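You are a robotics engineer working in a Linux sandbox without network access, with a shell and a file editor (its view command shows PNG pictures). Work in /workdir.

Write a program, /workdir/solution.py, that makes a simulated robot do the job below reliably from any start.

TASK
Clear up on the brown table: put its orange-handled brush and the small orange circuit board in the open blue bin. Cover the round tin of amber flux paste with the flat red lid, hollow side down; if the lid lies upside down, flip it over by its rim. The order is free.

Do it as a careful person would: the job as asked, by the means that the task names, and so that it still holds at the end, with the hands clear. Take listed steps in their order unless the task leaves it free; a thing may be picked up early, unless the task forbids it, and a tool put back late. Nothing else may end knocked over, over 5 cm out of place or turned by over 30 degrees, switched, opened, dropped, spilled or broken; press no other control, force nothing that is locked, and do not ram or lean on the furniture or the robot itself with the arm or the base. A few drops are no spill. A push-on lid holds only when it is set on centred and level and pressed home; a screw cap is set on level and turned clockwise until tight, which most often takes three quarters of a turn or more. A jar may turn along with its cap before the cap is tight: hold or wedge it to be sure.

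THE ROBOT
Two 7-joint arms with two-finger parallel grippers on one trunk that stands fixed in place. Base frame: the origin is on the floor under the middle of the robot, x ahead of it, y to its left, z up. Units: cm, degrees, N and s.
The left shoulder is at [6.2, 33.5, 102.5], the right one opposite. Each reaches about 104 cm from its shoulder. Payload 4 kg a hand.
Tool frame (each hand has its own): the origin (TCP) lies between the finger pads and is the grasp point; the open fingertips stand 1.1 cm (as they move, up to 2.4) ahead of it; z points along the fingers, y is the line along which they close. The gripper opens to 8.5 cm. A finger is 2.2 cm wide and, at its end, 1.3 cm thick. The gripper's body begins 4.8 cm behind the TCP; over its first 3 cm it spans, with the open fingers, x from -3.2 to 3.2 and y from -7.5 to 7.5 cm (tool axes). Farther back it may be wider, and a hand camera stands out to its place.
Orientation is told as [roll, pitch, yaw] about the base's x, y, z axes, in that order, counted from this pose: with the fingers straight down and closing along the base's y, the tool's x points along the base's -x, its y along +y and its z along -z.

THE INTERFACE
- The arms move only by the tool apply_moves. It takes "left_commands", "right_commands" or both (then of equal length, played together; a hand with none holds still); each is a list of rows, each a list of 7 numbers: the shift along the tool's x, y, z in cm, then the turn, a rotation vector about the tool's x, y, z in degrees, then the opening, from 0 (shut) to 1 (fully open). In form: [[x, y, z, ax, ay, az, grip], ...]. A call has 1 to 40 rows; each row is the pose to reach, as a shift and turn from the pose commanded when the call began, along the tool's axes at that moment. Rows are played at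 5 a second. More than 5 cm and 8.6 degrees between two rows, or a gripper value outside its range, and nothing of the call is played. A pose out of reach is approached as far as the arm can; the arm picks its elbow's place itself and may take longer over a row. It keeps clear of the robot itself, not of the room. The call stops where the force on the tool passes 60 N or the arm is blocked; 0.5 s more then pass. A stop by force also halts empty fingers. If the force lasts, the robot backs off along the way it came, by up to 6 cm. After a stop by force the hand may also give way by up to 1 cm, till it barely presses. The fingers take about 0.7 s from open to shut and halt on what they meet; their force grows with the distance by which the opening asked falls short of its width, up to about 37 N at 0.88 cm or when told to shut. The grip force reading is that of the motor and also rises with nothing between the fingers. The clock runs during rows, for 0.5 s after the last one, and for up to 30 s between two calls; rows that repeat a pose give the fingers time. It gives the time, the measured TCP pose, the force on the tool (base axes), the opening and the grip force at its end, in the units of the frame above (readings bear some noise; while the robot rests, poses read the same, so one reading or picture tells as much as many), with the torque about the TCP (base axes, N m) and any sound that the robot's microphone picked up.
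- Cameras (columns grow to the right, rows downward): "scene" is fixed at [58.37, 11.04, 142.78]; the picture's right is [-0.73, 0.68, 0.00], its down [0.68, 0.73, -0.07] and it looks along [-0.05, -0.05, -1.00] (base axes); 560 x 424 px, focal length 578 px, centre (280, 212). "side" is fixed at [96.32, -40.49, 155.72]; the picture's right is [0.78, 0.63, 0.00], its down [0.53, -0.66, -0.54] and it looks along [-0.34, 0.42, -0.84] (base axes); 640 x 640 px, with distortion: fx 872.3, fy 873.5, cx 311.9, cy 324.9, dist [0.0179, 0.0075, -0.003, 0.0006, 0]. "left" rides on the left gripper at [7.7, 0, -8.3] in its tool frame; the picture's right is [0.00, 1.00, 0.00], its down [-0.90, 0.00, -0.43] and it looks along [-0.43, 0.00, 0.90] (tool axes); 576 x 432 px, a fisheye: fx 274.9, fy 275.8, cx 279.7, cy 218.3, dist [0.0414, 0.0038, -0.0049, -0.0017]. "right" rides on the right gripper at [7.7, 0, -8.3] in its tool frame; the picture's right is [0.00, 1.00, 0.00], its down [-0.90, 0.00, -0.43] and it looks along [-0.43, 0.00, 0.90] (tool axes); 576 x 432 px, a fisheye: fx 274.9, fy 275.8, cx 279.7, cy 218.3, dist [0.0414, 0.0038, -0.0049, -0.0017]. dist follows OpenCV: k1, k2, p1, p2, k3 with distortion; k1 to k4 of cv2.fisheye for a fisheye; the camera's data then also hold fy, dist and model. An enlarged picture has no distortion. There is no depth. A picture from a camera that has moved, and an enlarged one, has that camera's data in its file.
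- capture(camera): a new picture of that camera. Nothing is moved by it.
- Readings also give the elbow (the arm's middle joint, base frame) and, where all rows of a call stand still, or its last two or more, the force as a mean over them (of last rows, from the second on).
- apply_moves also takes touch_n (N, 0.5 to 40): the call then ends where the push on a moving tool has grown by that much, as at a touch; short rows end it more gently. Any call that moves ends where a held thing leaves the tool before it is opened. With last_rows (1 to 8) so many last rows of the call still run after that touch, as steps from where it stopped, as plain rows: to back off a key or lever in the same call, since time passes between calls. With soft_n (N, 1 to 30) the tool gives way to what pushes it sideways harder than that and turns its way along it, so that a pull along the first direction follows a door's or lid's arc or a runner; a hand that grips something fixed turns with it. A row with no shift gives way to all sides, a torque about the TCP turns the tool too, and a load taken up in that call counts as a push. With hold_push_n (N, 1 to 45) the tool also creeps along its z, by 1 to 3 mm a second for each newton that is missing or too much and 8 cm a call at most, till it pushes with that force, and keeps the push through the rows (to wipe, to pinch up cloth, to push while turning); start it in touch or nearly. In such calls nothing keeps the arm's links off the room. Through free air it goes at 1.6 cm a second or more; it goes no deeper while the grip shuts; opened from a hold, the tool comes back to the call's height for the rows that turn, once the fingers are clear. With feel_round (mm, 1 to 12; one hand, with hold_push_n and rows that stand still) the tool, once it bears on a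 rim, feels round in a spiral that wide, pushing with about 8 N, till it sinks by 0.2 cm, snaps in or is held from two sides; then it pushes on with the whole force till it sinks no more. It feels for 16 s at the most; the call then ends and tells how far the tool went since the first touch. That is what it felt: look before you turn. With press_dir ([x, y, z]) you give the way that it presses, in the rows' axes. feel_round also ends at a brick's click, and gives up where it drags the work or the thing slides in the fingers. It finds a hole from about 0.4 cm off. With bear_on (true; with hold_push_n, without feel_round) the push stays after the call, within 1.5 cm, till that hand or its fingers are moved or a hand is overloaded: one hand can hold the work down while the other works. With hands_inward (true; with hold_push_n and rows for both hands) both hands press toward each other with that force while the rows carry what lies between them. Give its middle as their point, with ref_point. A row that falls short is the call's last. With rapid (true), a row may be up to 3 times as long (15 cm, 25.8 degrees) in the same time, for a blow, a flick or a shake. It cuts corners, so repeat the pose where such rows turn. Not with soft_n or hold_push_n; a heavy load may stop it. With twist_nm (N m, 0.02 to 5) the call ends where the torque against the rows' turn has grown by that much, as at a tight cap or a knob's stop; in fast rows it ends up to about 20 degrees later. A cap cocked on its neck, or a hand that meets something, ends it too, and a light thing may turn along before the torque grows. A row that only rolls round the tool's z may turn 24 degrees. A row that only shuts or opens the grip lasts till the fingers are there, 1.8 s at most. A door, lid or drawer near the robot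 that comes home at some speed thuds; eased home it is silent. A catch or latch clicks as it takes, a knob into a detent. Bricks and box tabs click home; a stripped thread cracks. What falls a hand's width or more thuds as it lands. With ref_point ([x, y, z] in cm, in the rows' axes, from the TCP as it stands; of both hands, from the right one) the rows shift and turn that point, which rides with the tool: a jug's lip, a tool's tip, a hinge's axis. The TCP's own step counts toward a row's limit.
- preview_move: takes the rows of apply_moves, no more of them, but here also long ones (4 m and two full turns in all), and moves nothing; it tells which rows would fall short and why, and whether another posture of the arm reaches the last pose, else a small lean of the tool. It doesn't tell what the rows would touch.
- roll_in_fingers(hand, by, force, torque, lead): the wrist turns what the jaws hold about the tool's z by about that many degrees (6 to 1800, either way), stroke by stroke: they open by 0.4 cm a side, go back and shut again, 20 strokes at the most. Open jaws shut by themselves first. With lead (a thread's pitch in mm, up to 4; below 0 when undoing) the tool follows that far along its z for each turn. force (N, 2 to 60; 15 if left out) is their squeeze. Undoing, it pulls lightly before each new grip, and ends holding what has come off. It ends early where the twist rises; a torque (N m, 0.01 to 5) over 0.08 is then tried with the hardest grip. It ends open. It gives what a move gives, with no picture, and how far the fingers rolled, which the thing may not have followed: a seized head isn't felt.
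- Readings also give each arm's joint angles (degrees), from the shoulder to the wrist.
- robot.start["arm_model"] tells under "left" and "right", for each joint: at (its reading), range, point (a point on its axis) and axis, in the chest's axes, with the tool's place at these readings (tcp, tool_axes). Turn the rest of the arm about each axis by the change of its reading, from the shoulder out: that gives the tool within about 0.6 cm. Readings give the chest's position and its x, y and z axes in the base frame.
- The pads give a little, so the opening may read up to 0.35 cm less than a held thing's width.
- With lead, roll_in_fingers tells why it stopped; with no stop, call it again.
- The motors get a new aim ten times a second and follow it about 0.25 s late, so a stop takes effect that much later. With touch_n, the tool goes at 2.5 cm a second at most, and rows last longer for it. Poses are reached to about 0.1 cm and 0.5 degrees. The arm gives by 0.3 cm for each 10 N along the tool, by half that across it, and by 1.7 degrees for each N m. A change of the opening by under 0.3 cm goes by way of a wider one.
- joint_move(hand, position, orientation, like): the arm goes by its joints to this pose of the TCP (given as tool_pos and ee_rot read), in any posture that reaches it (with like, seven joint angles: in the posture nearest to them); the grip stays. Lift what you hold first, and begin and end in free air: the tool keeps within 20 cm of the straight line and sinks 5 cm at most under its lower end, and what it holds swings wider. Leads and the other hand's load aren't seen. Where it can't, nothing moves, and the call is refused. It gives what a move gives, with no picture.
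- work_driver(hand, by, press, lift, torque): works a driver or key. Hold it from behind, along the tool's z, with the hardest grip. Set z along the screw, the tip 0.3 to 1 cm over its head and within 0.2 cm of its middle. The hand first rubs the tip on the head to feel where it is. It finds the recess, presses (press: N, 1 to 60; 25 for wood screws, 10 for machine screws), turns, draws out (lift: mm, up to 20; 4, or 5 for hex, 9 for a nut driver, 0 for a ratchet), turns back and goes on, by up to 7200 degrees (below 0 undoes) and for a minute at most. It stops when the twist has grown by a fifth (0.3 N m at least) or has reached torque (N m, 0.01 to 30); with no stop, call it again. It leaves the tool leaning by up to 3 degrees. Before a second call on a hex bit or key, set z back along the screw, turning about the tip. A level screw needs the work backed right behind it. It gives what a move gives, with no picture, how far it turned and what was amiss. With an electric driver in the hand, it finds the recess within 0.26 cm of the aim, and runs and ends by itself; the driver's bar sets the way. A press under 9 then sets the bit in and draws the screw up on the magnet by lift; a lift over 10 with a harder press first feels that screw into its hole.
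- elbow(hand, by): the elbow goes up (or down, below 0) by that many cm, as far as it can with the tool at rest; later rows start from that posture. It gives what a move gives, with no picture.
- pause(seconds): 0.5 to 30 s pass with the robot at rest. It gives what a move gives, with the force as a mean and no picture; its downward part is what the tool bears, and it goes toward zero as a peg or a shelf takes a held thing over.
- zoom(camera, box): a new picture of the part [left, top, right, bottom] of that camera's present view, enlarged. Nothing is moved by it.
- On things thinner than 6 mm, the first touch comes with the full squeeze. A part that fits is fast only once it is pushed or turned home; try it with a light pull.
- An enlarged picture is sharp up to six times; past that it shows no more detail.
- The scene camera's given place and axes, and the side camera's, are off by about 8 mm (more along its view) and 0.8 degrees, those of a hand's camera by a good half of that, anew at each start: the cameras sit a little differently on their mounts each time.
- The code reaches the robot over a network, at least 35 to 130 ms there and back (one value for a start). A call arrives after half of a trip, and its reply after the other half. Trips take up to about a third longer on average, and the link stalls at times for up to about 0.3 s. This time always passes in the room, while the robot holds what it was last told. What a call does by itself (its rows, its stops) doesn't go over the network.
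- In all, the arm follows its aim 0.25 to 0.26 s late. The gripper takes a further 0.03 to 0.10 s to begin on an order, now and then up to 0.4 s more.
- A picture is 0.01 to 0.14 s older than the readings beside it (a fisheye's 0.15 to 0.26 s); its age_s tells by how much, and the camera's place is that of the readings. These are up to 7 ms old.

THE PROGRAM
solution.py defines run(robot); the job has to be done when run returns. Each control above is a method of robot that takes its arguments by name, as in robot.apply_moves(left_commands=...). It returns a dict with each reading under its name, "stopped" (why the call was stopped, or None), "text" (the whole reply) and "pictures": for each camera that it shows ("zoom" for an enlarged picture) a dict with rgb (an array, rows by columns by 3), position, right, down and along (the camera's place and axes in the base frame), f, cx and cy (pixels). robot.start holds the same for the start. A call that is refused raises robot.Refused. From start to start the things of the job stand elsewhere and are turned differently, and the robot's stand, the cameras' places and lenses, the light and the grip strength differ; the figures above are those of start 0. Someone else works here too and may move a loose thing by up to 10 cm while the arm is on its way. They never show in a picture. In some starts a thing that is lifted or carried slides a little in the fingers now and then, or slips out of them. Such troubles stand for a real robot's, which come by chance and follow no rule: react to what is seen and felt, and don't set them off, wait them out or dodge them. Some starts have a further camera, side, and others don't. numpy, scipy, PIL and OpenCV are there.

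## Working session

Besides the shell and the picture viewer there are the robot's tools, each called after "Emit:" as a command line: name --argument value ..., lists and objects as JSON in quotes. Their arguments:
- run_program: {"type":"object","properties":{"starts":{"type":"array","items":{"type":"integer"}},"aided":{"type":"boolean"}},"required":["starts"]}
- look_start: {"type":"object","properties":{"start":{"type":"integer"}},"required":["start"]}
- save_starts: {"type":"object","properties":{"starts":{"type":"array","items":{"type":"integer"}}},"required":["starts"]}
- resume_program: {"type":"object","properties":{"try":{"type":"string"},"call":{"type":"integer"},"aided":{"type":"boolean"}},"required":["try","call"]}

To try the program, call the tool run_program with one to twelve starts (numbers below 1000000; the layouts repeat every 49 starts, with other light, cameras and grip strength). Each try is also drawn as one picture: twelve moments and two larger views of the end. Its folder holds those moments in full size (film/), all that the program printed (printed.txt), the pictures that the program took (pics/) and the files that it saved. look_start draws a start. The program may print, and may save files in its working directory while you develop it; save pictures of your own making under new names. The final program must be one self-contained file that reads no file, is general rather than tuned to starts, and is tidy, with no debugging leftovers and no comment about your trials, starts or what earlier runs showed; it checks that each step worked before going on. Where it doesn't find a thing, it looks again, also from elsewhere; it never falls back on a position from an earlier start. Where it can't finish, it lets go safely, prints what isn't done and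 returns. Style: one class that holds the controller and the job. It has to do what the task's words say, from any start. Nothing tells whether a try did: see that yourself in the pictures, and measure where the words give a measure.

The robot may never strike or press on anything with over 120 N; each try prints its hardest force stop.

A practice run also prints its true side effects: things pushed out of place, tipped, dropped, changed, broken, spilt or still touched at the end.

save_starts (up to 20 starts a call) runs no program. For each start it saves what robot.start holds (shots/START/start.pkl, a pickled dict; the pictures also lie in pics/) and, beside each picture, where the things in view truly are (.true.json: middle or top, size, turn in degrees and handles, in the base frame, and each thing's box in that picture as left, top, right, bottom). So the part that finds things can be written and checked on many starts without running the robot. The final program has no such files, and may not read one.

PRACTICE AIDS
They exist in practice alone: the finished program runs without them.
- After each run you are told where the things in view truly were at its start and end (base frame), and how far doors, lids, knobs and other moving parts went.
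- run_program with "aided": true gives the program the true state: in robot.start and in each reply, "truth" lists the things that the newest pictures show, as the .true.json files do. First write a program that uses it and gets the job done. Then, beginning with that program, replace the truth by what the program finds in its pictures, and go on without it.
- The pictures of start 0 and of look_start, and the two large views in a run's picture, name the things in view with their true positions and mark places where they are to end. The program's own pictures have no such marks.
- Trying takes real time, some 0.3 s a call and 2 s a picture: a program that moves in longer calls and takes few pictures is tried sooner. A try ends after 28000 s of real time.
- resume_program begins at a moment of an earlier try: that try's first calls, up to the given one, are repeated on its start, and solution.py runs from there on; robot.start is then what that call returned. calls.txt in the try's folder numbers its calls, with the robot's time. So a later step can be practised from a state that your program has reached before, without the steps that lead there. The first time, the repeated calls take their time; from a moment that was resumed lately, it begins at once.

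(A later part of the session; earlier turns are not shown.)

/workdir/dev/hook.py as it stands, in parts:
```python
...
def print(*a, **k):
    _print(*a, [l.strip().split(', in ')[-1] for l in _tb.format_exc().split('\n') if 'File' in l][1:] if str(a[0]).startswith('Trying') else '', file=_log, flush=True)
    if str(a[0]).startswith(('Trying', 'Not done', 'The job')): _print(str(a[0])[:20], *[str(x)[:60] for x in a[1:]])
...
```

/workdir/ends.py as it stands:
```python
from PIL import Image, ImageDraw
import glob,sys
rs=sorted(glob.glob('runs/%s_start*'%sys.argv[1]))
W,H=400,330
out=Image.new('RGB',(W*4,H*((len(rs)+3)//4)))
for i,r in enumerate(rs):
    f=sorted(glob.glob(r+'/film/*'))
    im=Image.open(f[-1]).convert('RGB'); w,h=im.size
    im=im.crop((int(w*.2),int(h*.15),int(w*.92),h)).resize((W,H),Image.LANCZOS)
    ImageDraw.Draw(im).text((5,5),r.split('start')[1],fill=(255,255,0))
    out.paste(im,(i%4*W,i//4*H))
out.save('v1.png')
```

View /workdir/v1.png

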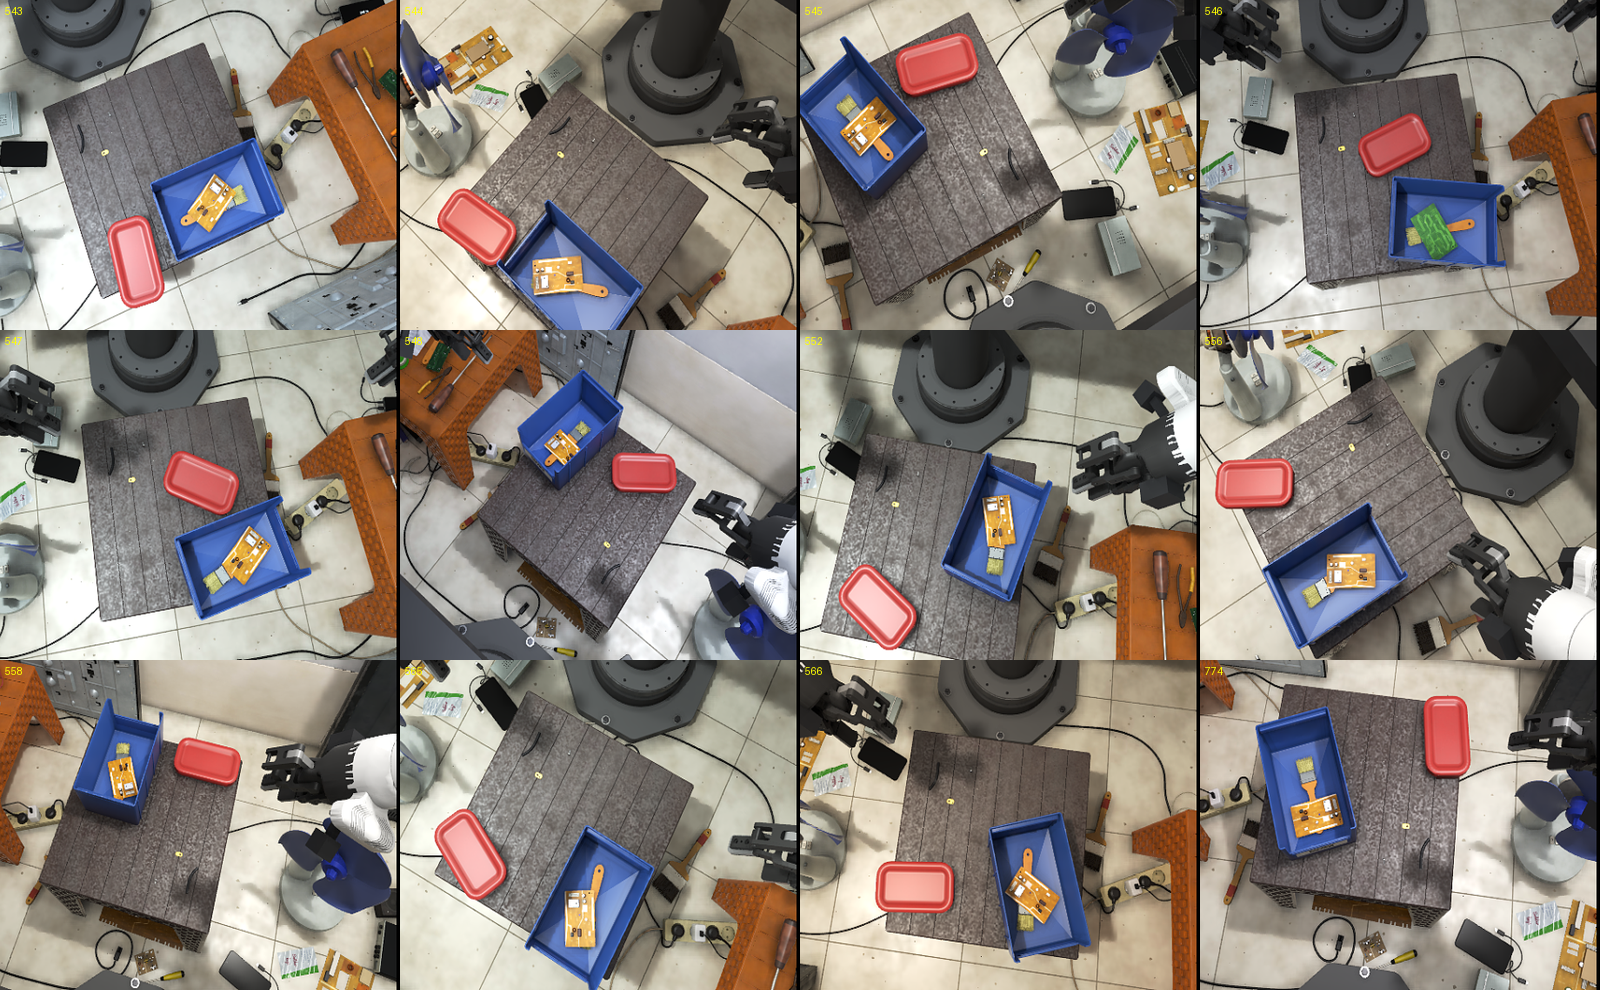

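Emit:
run_program --starts '[549,550,553,554,555,557,559,561,563,567,570,575]'

```text
start 549: the program ran to its end; ended at 299 s after 167 calls; force stops 0; side effects: none; picture: runs/068_start549/film.png
truly, at the start (base frame, cm): flat brush middle [54.1, -2.3, 38.5], turned 16.0 degrees; parts bin middle [71.6, 16.0, 44.2], turned 173.0 degrees; audio board middle [59.7, -12.3, 38.7], turned -108.0 degrees; lid middle [54.7, 8.7, 39.1], turned -90.0 degrees; tin of flux paste middle [75.7, -13.9, 38.8], turned -116.0 degrees; piece of sleeving middle [49.7, -10.4, 38.3]; brass lug middle [54.5, -6.2, 38.1], turned -89.0 degrees; screw middle [47.2, -2.3, 38.3], turned -170.0 degrees; fan rotor middle [61.3, -43.0, 39.4], turned to -0.0 degrees (shut 0.0, open 360.0)
truly, at the end (base frame, cm): flat brush middle [71.7, 16.4, 39.6], turned -71.0 degrees; parts bin middle [71.6, 16.0, 44.2], turned 173.0 degrees; audio board middle [72.1, 19.0, 39.1], turned -97.0 degrees; lid middle [76.0, -14.0, 39.6], turned 72.0 degrees; tin of flux paste middle [75.7, -13.9, 38.8], turned -117.0 degrees; piece of sleeving middle [49.7, -10.4, 38.3]; brass lug middle [54.5, -6.2, 38.1], turned -89.0 degrees; screw middle [47.2, -2.3, 38.3], turned -170.0 degrees
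truly, parts that move: fan rotor turns from 0 (shut) to 360 (open) degrees: -0 at the start, -0 to -0 on the way, -0 at the end; fan head turns from 0 (shut) to 25 (open) degrees: -0 at the start, -0 to -0 on the way, -0 at the end; small pliers handle turns from 0 (shut) to 30 (open) degrees: 0 at the start, 0 to 0 on the way, 0 at the end
The job is done.

start 550: the program ran to its end; ended at 262 s after 153 calls; force stops 0; side effects: none; picture: runs/068_start550/film.png
truly, at the start (base frame, cm): flat brush middle [49.1, -2.3, 38.5], turned 16.0 degrees; parts bin middle [54.4, 15.8, 44.2], turned -69.0 degrees; audio board middle [55.1, -7.5, 38.7], turned -89.0 degrees; lid middle [59.8, 13.4, 47.0], turned -90.0 degrees; tin of flux paste middle [71.3, -12.4, 38.8], turned 90.0 degrees; piece of sleeving middle [44.7, -10.4, 38.3]; brass lug middle [49.5, -6.2, 38.1], turned -89.0 degrees
truly, at the end (base frame, cm): flat brush middle [54.3, 15.6, 38.9], turned 22.0 degrees; parts bin middle [54.4, 15.7, 44.2], turned -69.0 degrees; audio board middle [51.6, 14.7, 40.1], turned -39.0 degrees; lid middle [71.4, -12.6, 39.6], turned 161.0 degrees; tin of flux paste middle [71.3, -12.4, 38.8], turned 90.0 degrees; piece of sleeving middle [44.7, -10.4, 38.3]; brass lug middle [49.5, -6.2, 38.1], turned -89.0 degrees; fan rotor middle [56.3, -43.0, 39.4], turned to -0.0 degrees (shut 0.0, open 360.0); screw middle [42.2, -2.4, 38.3], turned -170.0 degrees
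truly, parts that move: fan rotor turns from 0 (shut) to 360 (open) degrees: -0 at the start, -0 to -0 on the way, -0 at the end; fan head turns from 0 (shut) to 25 (open) degrees: -0 at the start, -0 to -0 on the way, -0 at the end
The job is done.

start 553: the program ran to its end; ended at 384 s after 193 calls; force stops 0; side effects: none; picture: runs/068_start553/film.png
truly, at the start (base frame, cm): flat brush middle [49.1, -2.3, 38.5], turned 16.0 degrees; parts bin middle [63.2, 16.7, 44.2], turned -116.0 degrees; audio board middle [60.4, -13.8, 38.7], turned -84.0 degrees; lid middle [65.1, 15.5, 39.2], turned -35.0 degrees; tin of flux paste middle [66.8, -4.5, 38.8], turned 76.0 degrees; piece of sleeving middle [44.7, -10.4, 38.3]; brass lug middle [49.5, -6.2, 38.1], turned -89.0 degrees; fan rotor middle [56.3, -43.0, 39.4], turned to -0.0 degrees (shut 0.0, open 360.0)
truly, at the end (base frame, cm): flat brush middle [63.6, 17.6, 38.9], turned -11.0 degrees; parts bin middle [63.2, 16.7, 44.2], turned -116.0 degrees; audio board middle [62.9, 16.7, 40.1], turned -148.0 degrees; lid middle [66.7, -4.6, 39.8], turned 161.0 degrees; tin of flux paste middle [66.8, -4.5, 38.8], turned 76.0 degrees; piece of sleeving middle [44.7, -10.4, 38.3]; brass lug middle [49.5, -6.2, 38.1], turned -89.0 degrees; fan rotor middle [56.3, -43.0, 39.4], turned to -0.0 degrees (shut 0.0, open 360.0); screw middle [42.2, -2.4, 38.3], turned -170.0 degrees
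truly, parts that move: fan rotor turns from 0 (shut) to 360 (open) degrees: -0 at the start, -0 to -0 on the way, -0 at the end; small pliers handle turns from 0 (shut) to 30 (open) degrees: 0 at the start, 0 to 0 on the way, 0 at the end; fan head turns from 0 (shut) to 25 (open) degrees: -0 at the start, -0 to -0 on the way, -0 at the end
Trying again: the lid has left the fingers
The job is done.

start 554: the program ran to its end; ended at 456 s after 261 calls; force stops 0; side effects: none; picture: runs/068_start554/film.png
truly, at the start (base frame, cm): flat brush middle [59.1, -2.3, 38.5], turned 16.0 degrees; parts bin middle [78.5, 12.5, 44.2], turned 0.0 degrees; audio board middle [61.7, 9.2, 38.7], turned 58.0 degrees; lid middle [62.6, 11.0, 39.5], turned -73.0 degrees; tin of flux paste middle [67.7, -14.3, 38.8], turned -171.0 degrees; piece of sleeving middle [54.7, -10.4, 38.3]; screw middle [52.2, -2.3, 38.3], turned -170.0 degrees; brass lug middle [59.5, -6.2, 38.1], turned -89.0 degrees
truly, at the end (base frame, cm): flat brush middle [79.6, 11.2, 38.9], turned -76.0 degrees; parts bin middle [78.4, 12.5, 44.2], turned 0.0 degrees; audio board middle [79.8, 15.7, 40.0], turned 28.0 degrees; lid middle [67.9, -14.2, 39.8], turned 0.0 degrees; tin of flux paste middle [67.7, -14.3, 38.8], turned -171.0 degrees; piece of sleeving middle [54.7, -10.4, 38.3]; brass lug middle [59.5, -6.2, 38.1], turned -89.0 degrees; screw middle [52.2, -2.3, 38.3], turned -170.0 degrees
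truly, parts that move: fan rotor turns from 0 (shut) to 360 (open) degrees: -0 at the start, -0 to -0 on the way, -0 at the end; fan head turns from 0 (shut) to 25 (open) degrees: -0 at the start, -0 to -0 on the way, -0 at the end
Trying again: the right hand did not arrive (None)
Trying again: the fingers shut on 0.00 cm, not on 1.71 cm
Trying again: the board has left the fingers
Trying again: the board has been moved
The job is done.

start 555: the program ran to its end; ended at 342 s after 192 calls; force stops 0; side effects: none; picture: runs/068_start555/film.png
truly, at the start (base frame, cm): flat brush middle [49.1, -7.3, 38.5], turned 16.0 degrees; parts bin middle [70.8, 7.6, 44.2], turned 177.0 degrees; audio board middle [48.1, 3.5, 38.7], turned 172.0 degrees; lid middle [50.4, 5.8, 39.7], turned -86.0 degrees; tin of flux paste middle [63.6, -10.9, 38.8], turned -78.0 degrees; piece of sleeving middle [44.7, -15.4, 38.3]; brass lug middle [49.5, -11.2, 38.1], turned -89.0 degrees; screw middle [42.2, -7.3, 38.3], turned -170.0 degrees; fan rotor middle [56.3, -48.0, 39.4], turned to -0.0 degrees (shut 0.0, open 360.0)
truly, at the end (base frame, cm): flat brush middle [71.3, 8.7, 38.9], turned 117.0 degrees; parts bin middle [70.8, 7.6, 44.2], turned 177.0 degrees; audio board middle [70.4, 6.2, 40.0], turned -138.0 degrees; lid middle [63.6, -10.8, 39.8], turned 175.0 degrees; tin of flux paste middle [63.6, -10.9, 38.8], turned -78.0 degrees; piece of sleeving middle [44.7, -15.4, 38.3]; brass lug middle [49.5, -11.2, 38.1], turned -89.0 degrees; screw middle [42.2, -7.3, 38.3], turned -170.0 degrees
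truly, parts that move: fan rotor turns from 0 (shut) to 360 (open) degrees: -0 at the start, -0 to -0 on the way, -0 at the end; fan head turns from 0 (shut) to 25 (open) degrees: -0 at the start, -0 to -0 on the way, -0 at the end
Trying again: the brush has left the fingers
The job is done.

start 557: the program ran to its end; ended at 245 s after 145 calls; force stops 0; side effects: none; picture: runs/068_start557/film.png
truly, at the start (base frame, cm): flat brush middle [49.1, -7.3, 38.5], turned 16.0 degrees; parts bin middle [61.5, 5.9, 44.2], turned 89.0 degrees; audio board middle [55.1, -12.5, 38.7], turned -89.0 degrees; lid middle [60.0, 6.8, 45.6], turned -90.0 degrees; tin of flux paste middle [67.1, -19.3, 38.8], turned -5.0 degrees; piece of sleeving middle [44.7, -15.4, 38.3]; brass lug middle [49.5, -11.2, 38.1], turned -89.0 degrees; screw middle [42.2, -7.4, 38.3], turned -170.0 degrees; fan rotor middle [56.3, -48.0, 39.4], turned to -0.0 degrees (shut 0.0, open 360.0)
truly, at the end (base frame, cm): flat brush middle [63.0, 6.7, 38.9], turned 13.0 degrees; parts bin middle [61.5, 5.9, 44.2], turned 89.0 degrees; audio board middle [63.0, 5.8, 40.1], turned -61.0 degrees; lid middle [67.4, -19.5, 39.6], turned -78.0 degrees; tin of flux paste middle [67.1, -19.3, 38.8], turned -5.0 degrees; piece of sleeving middle [44.7, -15.4, 38.3]; brass lug middle [49.3, -11.2, 38.1], turned -89.0 degrees; screw middle [42.2, -7.4, 38.3], turned -170.0 degrees
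truly, parts that move: fan rotor turns from 0 (shut) to 360 (open) degrees: -0 at the start, -0 to -0 on the way, -0 at the end; fan head turns from 0 (shut) to 25 (open) degrees: -0 at the start, -0 to -0 on the way, -0 at the end
The job is done.

start 559: the program ran to its end; ended at 328 s after 169 calls; force stops 0; side effects: none; picture: runs/068_start559/film.png
truly, at the start (base frame, cm): flat brush middle [54.1, 2.7, 38.5], turned 16.0 degrees; parts bin middle [73.5, 17.5, 44.2], turned 0.0 degrees; audio board middle [58.7, 13.2, 38.7], turned -75.0 degrees; lid middle [53.8, 18.1, 39.4], turned -114.0 degrees; tin of flux paste middle [68.7, -2.0, 38.8], turned 45.0 degrees; piece of sleeving middle [49.7, -5.4, 38.3]; brass lug middle [54.5, -1.2, 38.1], turned -89.0 degrees
truly, at the end (base frame, cm): flat brush middle [74.7, 17.9, 38.9], turned -90.0 degrees; parts bin middle [73.5, 17.5, 44.2], turned 0.0 degrees; audio board middle [73.4, 16.1, 40.2], turned -134.0 degrees; lid middle [68.7, -2.0, 39.8], turned 162.0 degrees; tin of flux paste middle [68.7, -2.0, 38.8], turned 45.0 degrees; piece of sleeving middle [49.7, -5.4, 38.3]; fan rotor middle [61.3, -38.0, 39.4], turned to -0.0 degrees (shut 0.0, open 360.0); brass lug middle [54.5, -1.2, 38.1], turned -89.0 degrees
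truly, parts that move: fan rotor turns from 0 (shut) to 360 (open) degrees: -0 at the start, -0 to -0 on the way, -0 at the end; fan head turns from 0 (shut) to 25 (open) degrees: -0 at the start, -0 to -0 on the way, -0 at the end
The job is done.

start 561: the program ran to its end; ended at 264 s after 161 calls; force stops 0; side effects: none; picture: runs/068_start561/film.png
truly, at the start (base frame, cm): flat brush middle [49.1, 2.7, 38.5], turned 16.0 degrees; parts bin middle [62.3, 20.0, 44.2], turned 69.0 degrees; audio board middle [62.1, -2.2, 38.7], turned -180.0 degrees; lid middle [59.4, 17.7, 46.6], turned -81.0 degrees; tin of flux paste middle [72.9, -6.3, 38.8], turned 102.0 degrees; piece of sleeving middle [44.7, -5.4, 38.3]; fan rotor middle [56.3, -38.0, 39.4], turned to -0.0 degrees (shut 0.0, open 360.0); brass lug middle [49.5, -1.2, 38.1], turned -89.0 degrees
truly, at the end (base frame, cm): flat brush middle [61.9, 19.2, 38.9], turned -5.0 degrees; parts bin middle [62.3, 19.9, 44.2], turned 69.0 degrees; audio board middle [66.4, 18.4, 40.2], turned 160.0 degrees; lid middle [73.7, -6.6, 39.5], turned 126.0 degrees; tin of flux paste middle [72.9, -6.3, 38.8], turned 102.0 degrees; fan rotor middle [56.3, -38.0, 39.4], turned to -0.0 degrees (shut 0.0, open 360.0); piece of sleeving middle [44.7, -5.4, 38.3]; brass lug middle [49.5, -1.2, 38.1], turned -89.0 degrees
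truly, parts that move: fan rotor turns from 0 (shut) to 360 (open) degrees: -0 at the start, -0 to -0 on the way, -0 at the end; fan head turns from 0 (shut) to 25 (open) degrees: -0 at the start, -0 to -0 on the way, -0 at the end
Trying again: the lid has left the fingers
The job is done.

start 563: the program ran to its end; ended at 395 s after 215 calls; force stops 0; side effects: none; picture: runs/068_start563/film.png
truly, at the start (base frame, cm): flat brush middle [49.1, -2.3, 38.5], turned 16.0 degrees; parts bin middle [55.4, 18.9, 44.2], turned 93.0 degrees; audio board middle [56.5, -12.8, 38.7], turned -85.0 degrees; lid middle [60.2, 19.7, 44.9], turned 93.0 degrees; tin of flux paste middle [67.8, -1.5, 38.8], turned -69.0 degrees; piece of sleeving middle [44.7, -10.4, 38.3]; brass lug middle [49.5, -6.2, 38.1], turned -89.0 degrees
truly, at the end (base frame, cm): flat brush middle [55.3, 18.5, 38.9], turned 20.0 degrees; parts bin middle [55.4, 19.2, 44.2], turned 94.0 degrees; audio board middle [56.4, 15.9, 39.1], turned 92.0 degrees; lid middle [68.1, -1.2, 39.8], turned 132.0 degrees; tin of flux paste middle [67.8, -1.5, 38.8], turned -69.0 degrees; piece of sleeving middle [44.7, -10.3, 38.3]; brass lug middle [49.5, -6.2, 38.1], turned -89.0 degrees; fan rotor middle [56.3, -43.0, 39.4], turned to -0.0 degrees (shut 0.0, open 360.0); screw middle [42.2, -2.3, 38.3], turned -170.0 degrees
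truly, parts that move: fan rotor turns from 0 (shut) to 360 (open) degrees: -0 at the start, -0 to -0 on the way, -0 at the end; small pliers handle turns from 0 (shut) to 30 (open) degrees: 0 at the start, 0 to 0 on the way, 0 at the end; fan head turns from 0 (shut) to 25 (open) degrees: -0 at the start, -0 to -0 on the way, -0 at the end
Trying again: the lid has left the fingers
Trying again: the board has left the fingers
Trying again: the board has left the fingers
The job is done.

start 567: the program ran to its end; ended at 468 s after 275 calls; force stops 0; side effects: none; picture: runs/068_start567/film.png
truly, at the start (base frame, cm): flat brush middle [49.1, 2.7, 38.5], turned 16.0 degrees; parts bin middle [64.3, 21.4, 44.2], turned 74.0 degrees; audio board middle [40.7, 14.3, 38.7], turned -153.0 degrees; lid middle [57.5, 19.2, 46.7], turned -106.0 degrees; tin of flux paste middle [62.9, -5.1, 38.8], turned -115.0 degrees
truly, at the end (base frame, cm): flat brush middle [65.4, 20.8, 38.9], turned -16.0 degrees; parts bin middle [64.3, 21.3, 44.2], turned 74.0 degrees; audio board middle [61.2, 21.5, 40.0], turned 165.0 degrees; lid middle [63.0, -5.1, 39.8], turned -156.0 degrees; tin of flux paste middle [62.9, -5.1, 38.8], turned -115.0 degrees; fan rotor middle [56.3, -38.0, 39.4], turned to -0.0 degrees (shut 0.0, open 360.0); piece of sleeving middle [44.7, -5.4, 38.3]; brass lug middle [49.5, -1.2, 38.1], turned -89.0 degrees
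truly, parts that move: fan rotor turns from 0 (shut) to 360 (open) degrees: -0 at the start, -0 to -0 on the way, -0 at the end; fan head turns from 0 (shut) to 25 (open) degrees: -0 at the start, -0 to -0 on the way, -0 at the end
Trying again: the left hand did not arrive (None)
Trying again: the lid has left the fingers
Trying again: the lid has left the fingers
Trying again: the lid has left the fingers
Trying again: the brush has left the fingers
Trying again: the board has been moved
The job is done.

start 570: the program ran to its end; ended at 327 s after 170 calls; force stops 0; side effects: none; picture: runs/068_start570/film.png
truly, at the start (base frame, cm): flat brush middle [54.1, -2.3, 38.5], turned 16.0 degrees; parts bin middle [70.0, 17.9, 44.2], turned 87.0 degrees; audio board middle [60.1, -7.5, 38.7], turned -89.0 degrees; lid middle [67.7, 18.0, 39.2], turned 149.0 degrees; tin of flux paste middle [73.5, -4.1, 38.8], turned 93.0 degrees; piece of sleeving middle [49.7, -10.4, 38.3]; brass lug middle [54.5, -6.2, 38.1], turned -89.0 degrees; fan rotor middle [61.3, -43.0, 39.4], turned to -0.0 degrees (shut 0.0, open 360.0)
truly, at the end (base frame, cm): flat brush middle [70.0, 17.9, 38.9], turned 11.0 degrees; parts bin middle [70.0, 17.9, 44.2], turned 87.0 degrees; audio board middle [68.5, 17.8, 40.1], turned -64.0 degrees; lid middle [73.6, -4.3, 39.8], turned 72.0 degrees; tin of flux paste middle [73.5, -4.1, 38.8], turned 93.0 degrees; piece of sleeving middle [49.7, -10.4, 38.3]; brass lug middle [54.4, -6.2, 38.1], turned -90.0 degrees; screw middle [47.2, -2.4, 38.3], turned -170.0 degrees
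truly, parts that move: fan rotor turns from 0 (shut) to 360 (open) degrees: -0 at the start, -0 to -0 on the way, -0 at the end; small pliers handle turns from 0 (shut) to 30 (open) degrees: 0 at the start, 0 to 0 on the way, 0 at the end; fan head turns from 0 (shut) to 25 (open) degrees: -0 at the start, -0 to -0 on the way, -0 at the end
The job is done.

start 575: the program ran to its end; ended at 260 s after 144 calls; force stops 0; side effects: none; picture: runs/068_start575/film.png
truly, at the start (base frame, cm): flat brush middle [49.1, -2.3, 38.5], turned 16.0 degrees; parts bin middle [67.2, 18.5, 44.2], turned 87.0 degrees; audio board middle [57.6, -12.8, 38.7], turned 5.0 degrees; lid middle [58.3, 7.3, 46.0], turned -83.0 degrees; tin of flux paste middle [67.9, -1.4, 38.8], turned 113.0 degrees; piece of sleeving middle [44.7, -10.4, 38.3]; brass lug middle [49.5, -6.2, 38.1], turned -89.0 degrees; screw middle [42.2, -2.4, 38.3], turned -170.0 degrees; fan rotor middle [56.3, -43.0, 39.4], turned to -0.0 degrees (shut 0.0, open 360.0)
truly, at the end (base frame, cm): flat brush middle [67.2, 18.5, 38.9], turned -3.0 degrees; parts bin middle [67.2, 18.5, 44.2], turned 87.0 degrees; audio board middle [68.8, 18.5, 40.2], turned 58.0 degrees; lid middle [67.9, -1.5, 39.8], turned -37.0 degrees; tin of flux paste middle [67.9, -1.4, 38.8], turned 113.0 degrees; piece of sleeving middle [44.7, -10.4, 38.3]; brass lug middle [49.5, -6.2, 38.1], turned -89.0 degrees; fan rotor middle [56.3, -43.0, 39.4], turned to -0.0 degrees (shut 0.0, open 360.0); screw middle [42.2, -2.4, 38.3], turned -170.0 degrees
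truly, parts that move: fan rotor turns from 0 (shut) to 360 (open) degrees: -0 at the start, -0 to -0 on the way, -0 at the end; fan head turns from 0 (shut) to 25 (open) degrees: -0 at the start, -0 to -0 on the way, -0 at the end
The job is done.
```

```bash
cd /workdir && md5sum solution.py solution_067.py && wc -l solution.py && python3 ends.py 068 && ls -la v1.png
```

```text
fbf1b216923cb3bc0450ab9a526c46ed  solution.py
fbf1b216923cb3bc0450ab9a526c46ed  solution_067.py
1768 solution.py
-rw-r--r-- 1 agent agent 2538656 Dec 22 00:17 v1.png
```

View /workdir/v1.png

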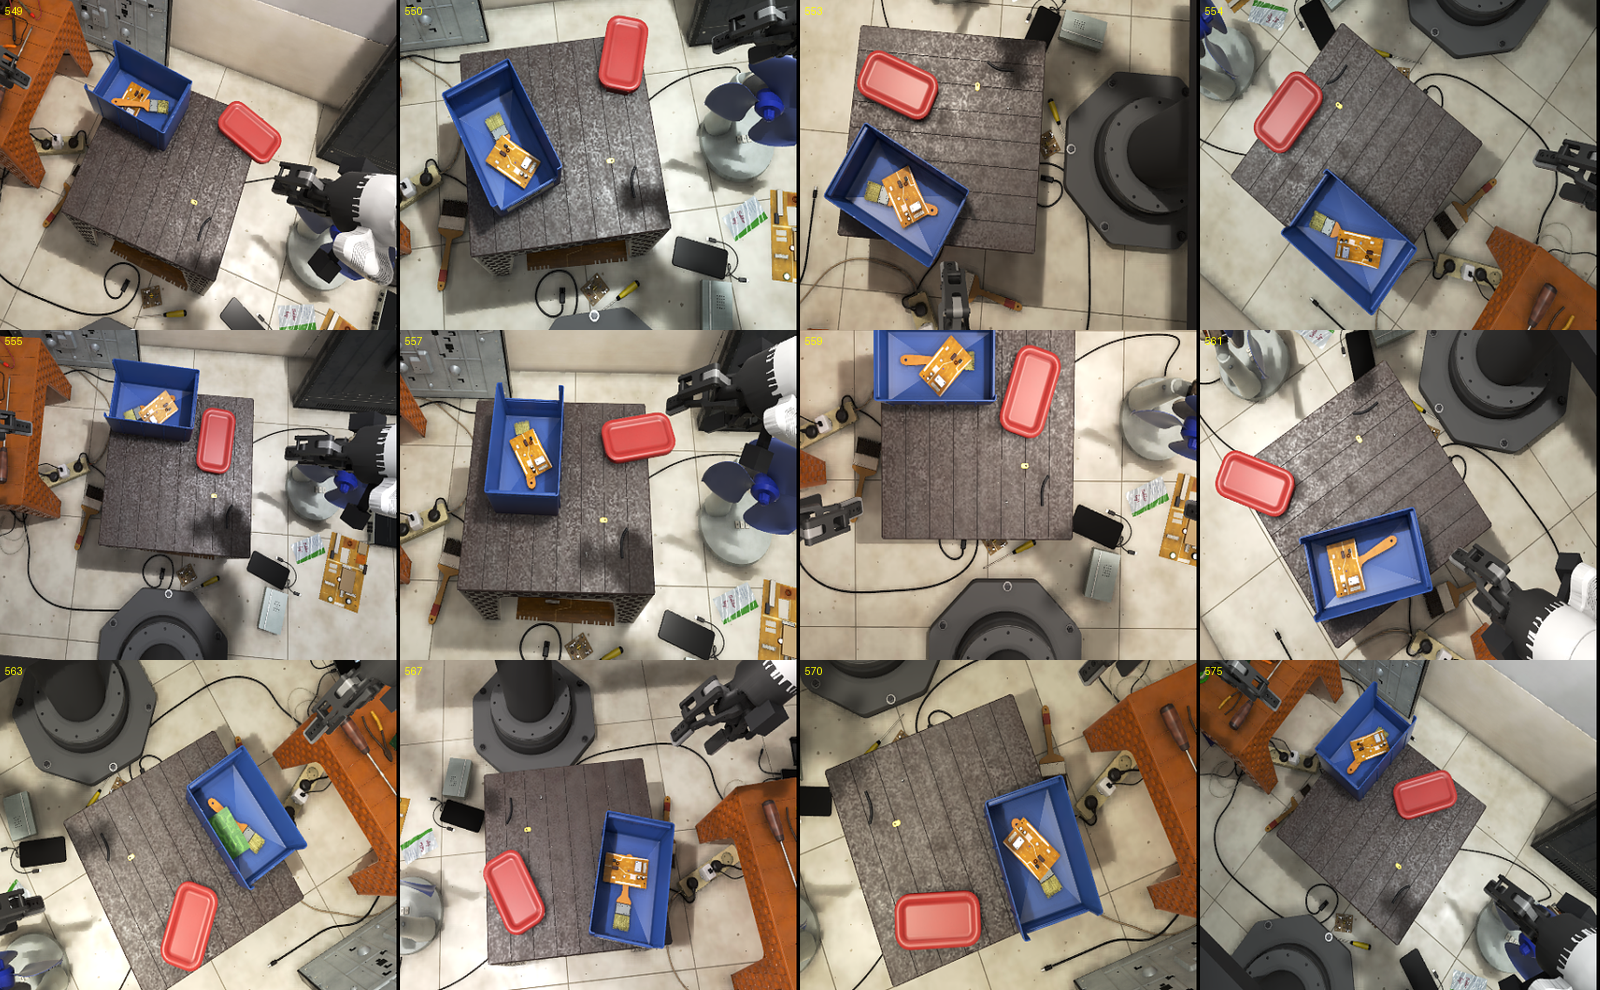

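```bash
cd /workdir && cat ends.py && ls -d tries/* 2>/dev/null | tail -30; ls | head -150
```

```text
from PIL import Image, ImageDraw
import glob,sys
rs=sorted(glob.glob('runs/%s_start*'%sys.argv[1]))
W,H=400,330
out=Image.new('RGB',(W*4,H*((len(rs)+3)//4)))
for i,r in enumerate(rs):
    f=sorted(glob.glob(r+'/film/*'))
    im=Image.open(f[-1]).convert('RGB'); w,h=im.size
    im=im.crop((int(w*.2),int(h*.15),int(w*.92),h)).resize((W,H),Image.LANCZOS)
    ImageDraw.Draw(im).text((5,5),r.split('start')[1],fill=(255,255,0))
    out.paste(im,(i%4*W,i//4*H))
out.save('v1.png')
dev
dj.py
e1.py
e10.py
e11.py
e12.py
e13.py
e14.py
e15.py
e16.py
e17.py
e18.py
e19.py
e2.py
e3.py
e4.py
e5.py
e6.py
e7.py
e8.py
e9.py
ed.py
ends.py
final.py
final_old.py
l23.txt
lg.sh
log.txt
mk.sh
mk2.sh
mk3.sh
mkres.py
mont.py
o1.txt
o2.txt
pics
pr.sh
runs
sheet.py
shots
sm.sh
solution.py
solution_038.py
solution_051.py
solution_060.py
solution_067.py
src
src_018
src_025
src_033
src_035
src_037
src_038
src_049
src_057
src_060
src_067
start0
t1.py
t10.py
t11.py
t12.py
t13.py
t14.py
t15.py
t16.py
t17.py
t18.py
t19.py
t2.py
t20.py
t21.py
t22.py
t23.py
t24.py
t25.py
t26.py
t27.py
t28.py
t29.py
t3.py
t30.py
t31.py
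t32.py
t33.py
t34.py
t35.py
t36.py
t37.py
t38.py
t39.py
t4.py
t40.py
t41.py
t42.py
t43.py
t44.py
t45.py
t46.py
t47.py
t48.py
t49.py
t5.py
t50.py
t51.py
t52.py
t53.py
t54.py
t55.py
t6.py
t7.py
t8.py
t9.py
tab.py
tab2.py
v1.png
v2.png
v3.png
v4.png
vt.py
vw.py
```

```bash
cd /workdir && ls runs/068_start567 runs/068_start567/film runs/068_start570; echo; cat runs/068_start567/printed.txt; echo ------; cat runs/068_start570/printed.txt; echo -----; cat runs/068_start561/printed.txt
```

```text
runs/068_start567:
calls.txt
film
film.png
pics
printed.txt
solution.py

runs/068_start567/film:
00_0s.png
01_32s.png
02_58s.png
03_80s.png
04_103s.png
05_133s.png
06_166s.png
07_211s.png
08_265s.png
09_317s.png
10_393s.png
11_468s.png

runs/068_start570:
calls.txt
film
film.png
pics
printed.txt
solution.py

Trying again: the left hand did not arrive (None)
Trying again: the lid has left the fingers
Trying again: the lid has left the fingers
Trying again: the lid has left the fingers
Trying again: the brush has left the fingers
Trying again: the board has been moved
The job is done.
------
The job is done.
-----
Trying again: the lid has left the fingers
The job is done.
```

```bash
cd /workdir && python3 - <<'E'
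from PIL import Image, ImageDraw
import glob
out=Image.new('RGB',(1600,1200))
for i,s in enumerate([567,570,561,553]):
    f=sorted(glob.glob('runs/068_start%d/film/*'%s))
    print(s,f[0],f[-1],Image.open(f[-1]).size)
    for j,ff in enumerate([f[0],f[-1]]):
        im=Image.open(ff).convert('RGB')
        w,h=im.size
        im=im.resize((400*w//h if False else 800,int(800*h/w)),Image.LANCZOS)
        if j==1:
            ImageDraw.Draw(im).text((5,5),str(s),fill=(255,255,0))
            out.paste(im,(i%2*800,i//2*600))
out.save('v2.png')
E
```

```text
567 runs/068_start567/film/00_0s.png runs/068_start567/film/11_468s.png (640, 400)
570 runs/068_start570/film/00_0s.png runs/068_start570/film/11_327s.png (640, 400)
561 runs/068_start561/film/00_0s.png runs/068_start561/film/11_264s.png (640, 400)
553 runs/068_start553/film/00_0s.png runs/068_start553/film/11_384s.png (640, 400)
```

View /workdir/v2.png

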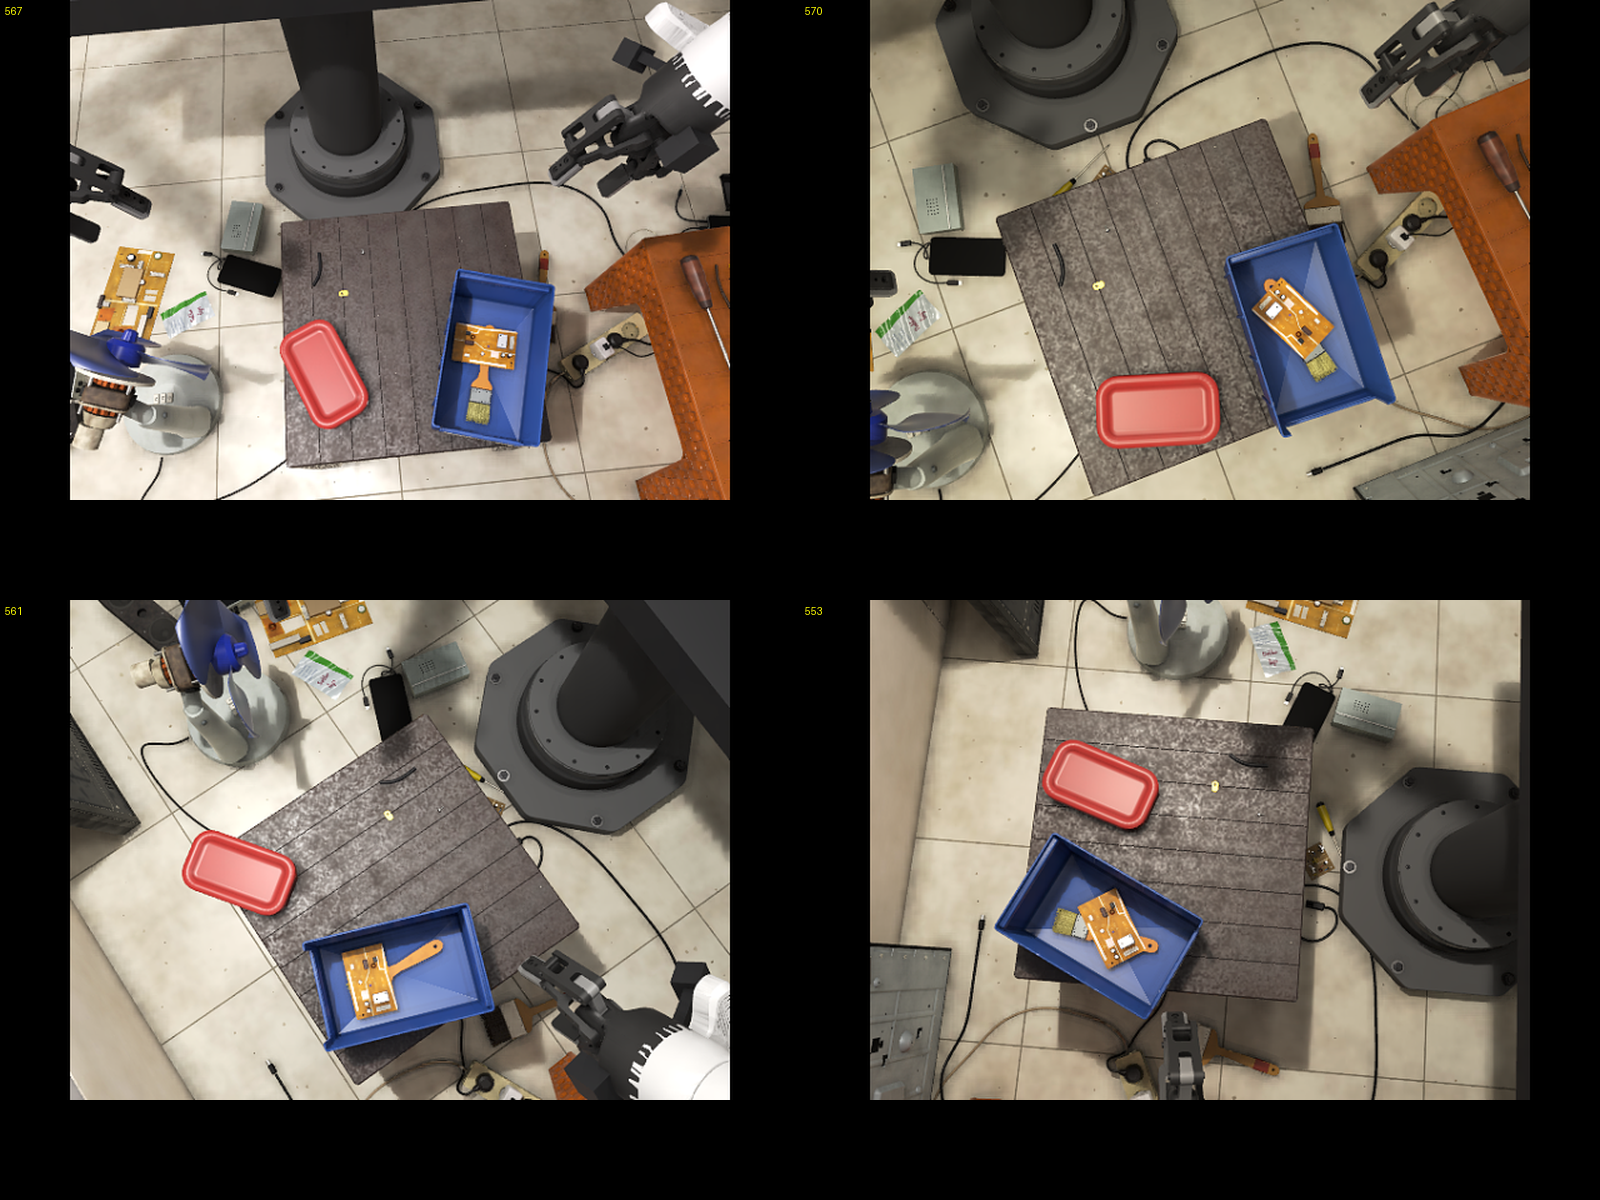

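View /workdir/runs/068_start570/film.png

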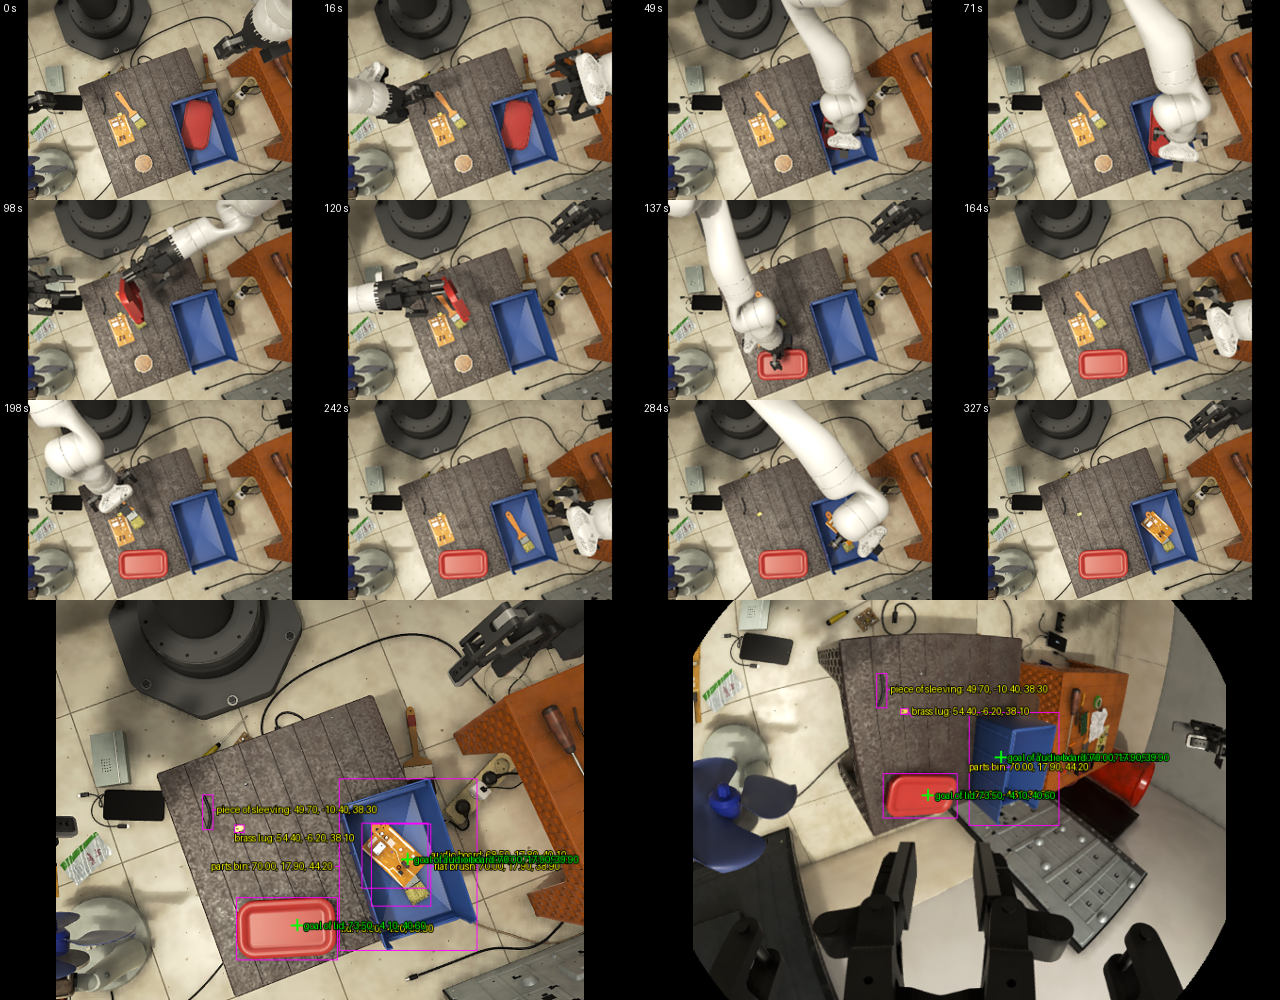

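```bash
cd /workdir && for s in 567 570 561; do echo $s; ls runs/068_start$s/pics/*.png | tail -8; tail -15 runs/068_start$s/calls.txt | cut -c1-160; done
```

```text
567
runs/068_start567/pics/281_zoom.png
runs/068_start567/pics/282_zoom.png
runs/068_start567/pics/286_zoom.png
runs/068_start567/pics/296_zoom.png
runs/068_start567/pics/297_zoom.png
runs/068_start567/pics/308_zoom.png
runs/068_start567/pics/309_zoom.png
runs/068_start567/pics/313_zoom.png
261 449.8 s apply_moves
262 452.3 s apply_moves
263 453.8 s apply_moves
264 455.2 s apply_moves
265 455.3 s preview_move
266 458.4 s apply_moves
267 459.5 s pause
268 459.6 s zoom
269 459.7 s zoom
270 459.9 s preview_move
271 462.6 s apply_moves
272 463.6 s pause
273 463.8 s zoom
274 465.7 s preview_move
275 468.4 s apply_moves
570
runs/068_start570/pics/162_zoom.png
runs/068_start570/pics/163_zoom.png
runs/068_start570/pics/166_zoom.png
runs/068_start570/pics/177_zoom.png
runs/068_start570/pics/178_zoom.png
runs/068_start570/pics/191_zoom.png
runs/068_start570/pics/192_zoom.png
runs/068_start570/pics/199_zoom.png
156 301.0 s apply_moves
157 301.1 s preview_move
158 305.6 s apply_moves
159 307.0 s apply_moves
160 308.1 s pause
161 308.1 s zoom
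162 308.3 s zoom
163 308.5 s preview_move
164 319.8 s joint_move
165 319.9 s preview_move
166 320.6 s apply_moves
167 321.7 s pause
168 321.8 s zoom
169 323.7 s preview_move
170 327.4 s apply_moves
561
runs/068_start561/pics/154_zoom.png
runs/068_start561/pics/155_zoom.png
runs/068_start561/pics/159_zoom.png
runs/068_start561/pics/171_zoom.png
runs/068_start561/pics/172_zoom.png
runs/068_start561/pics/183_zoom.png
runs/068_start561/pics/184_zoom.png
runs/068_start561/pics/189_zoom.png
147 246.2 s apply_moves
148 248.7 s apply_moves
149 250.2 s apply_moves
150 251.7 s apply_moves
151 251.8 s preview_move
152 254.8 s apply_moves
153 255.8 s pause
154 255.8 s zoom
155 256.0 s zoom
156 256.1 s preview_move
157 258.8 s apply_moves
158 259.8 s pause
159 259.9 s zoom
160 261.8 s preview_move
161 264.2 s apply_moves
```

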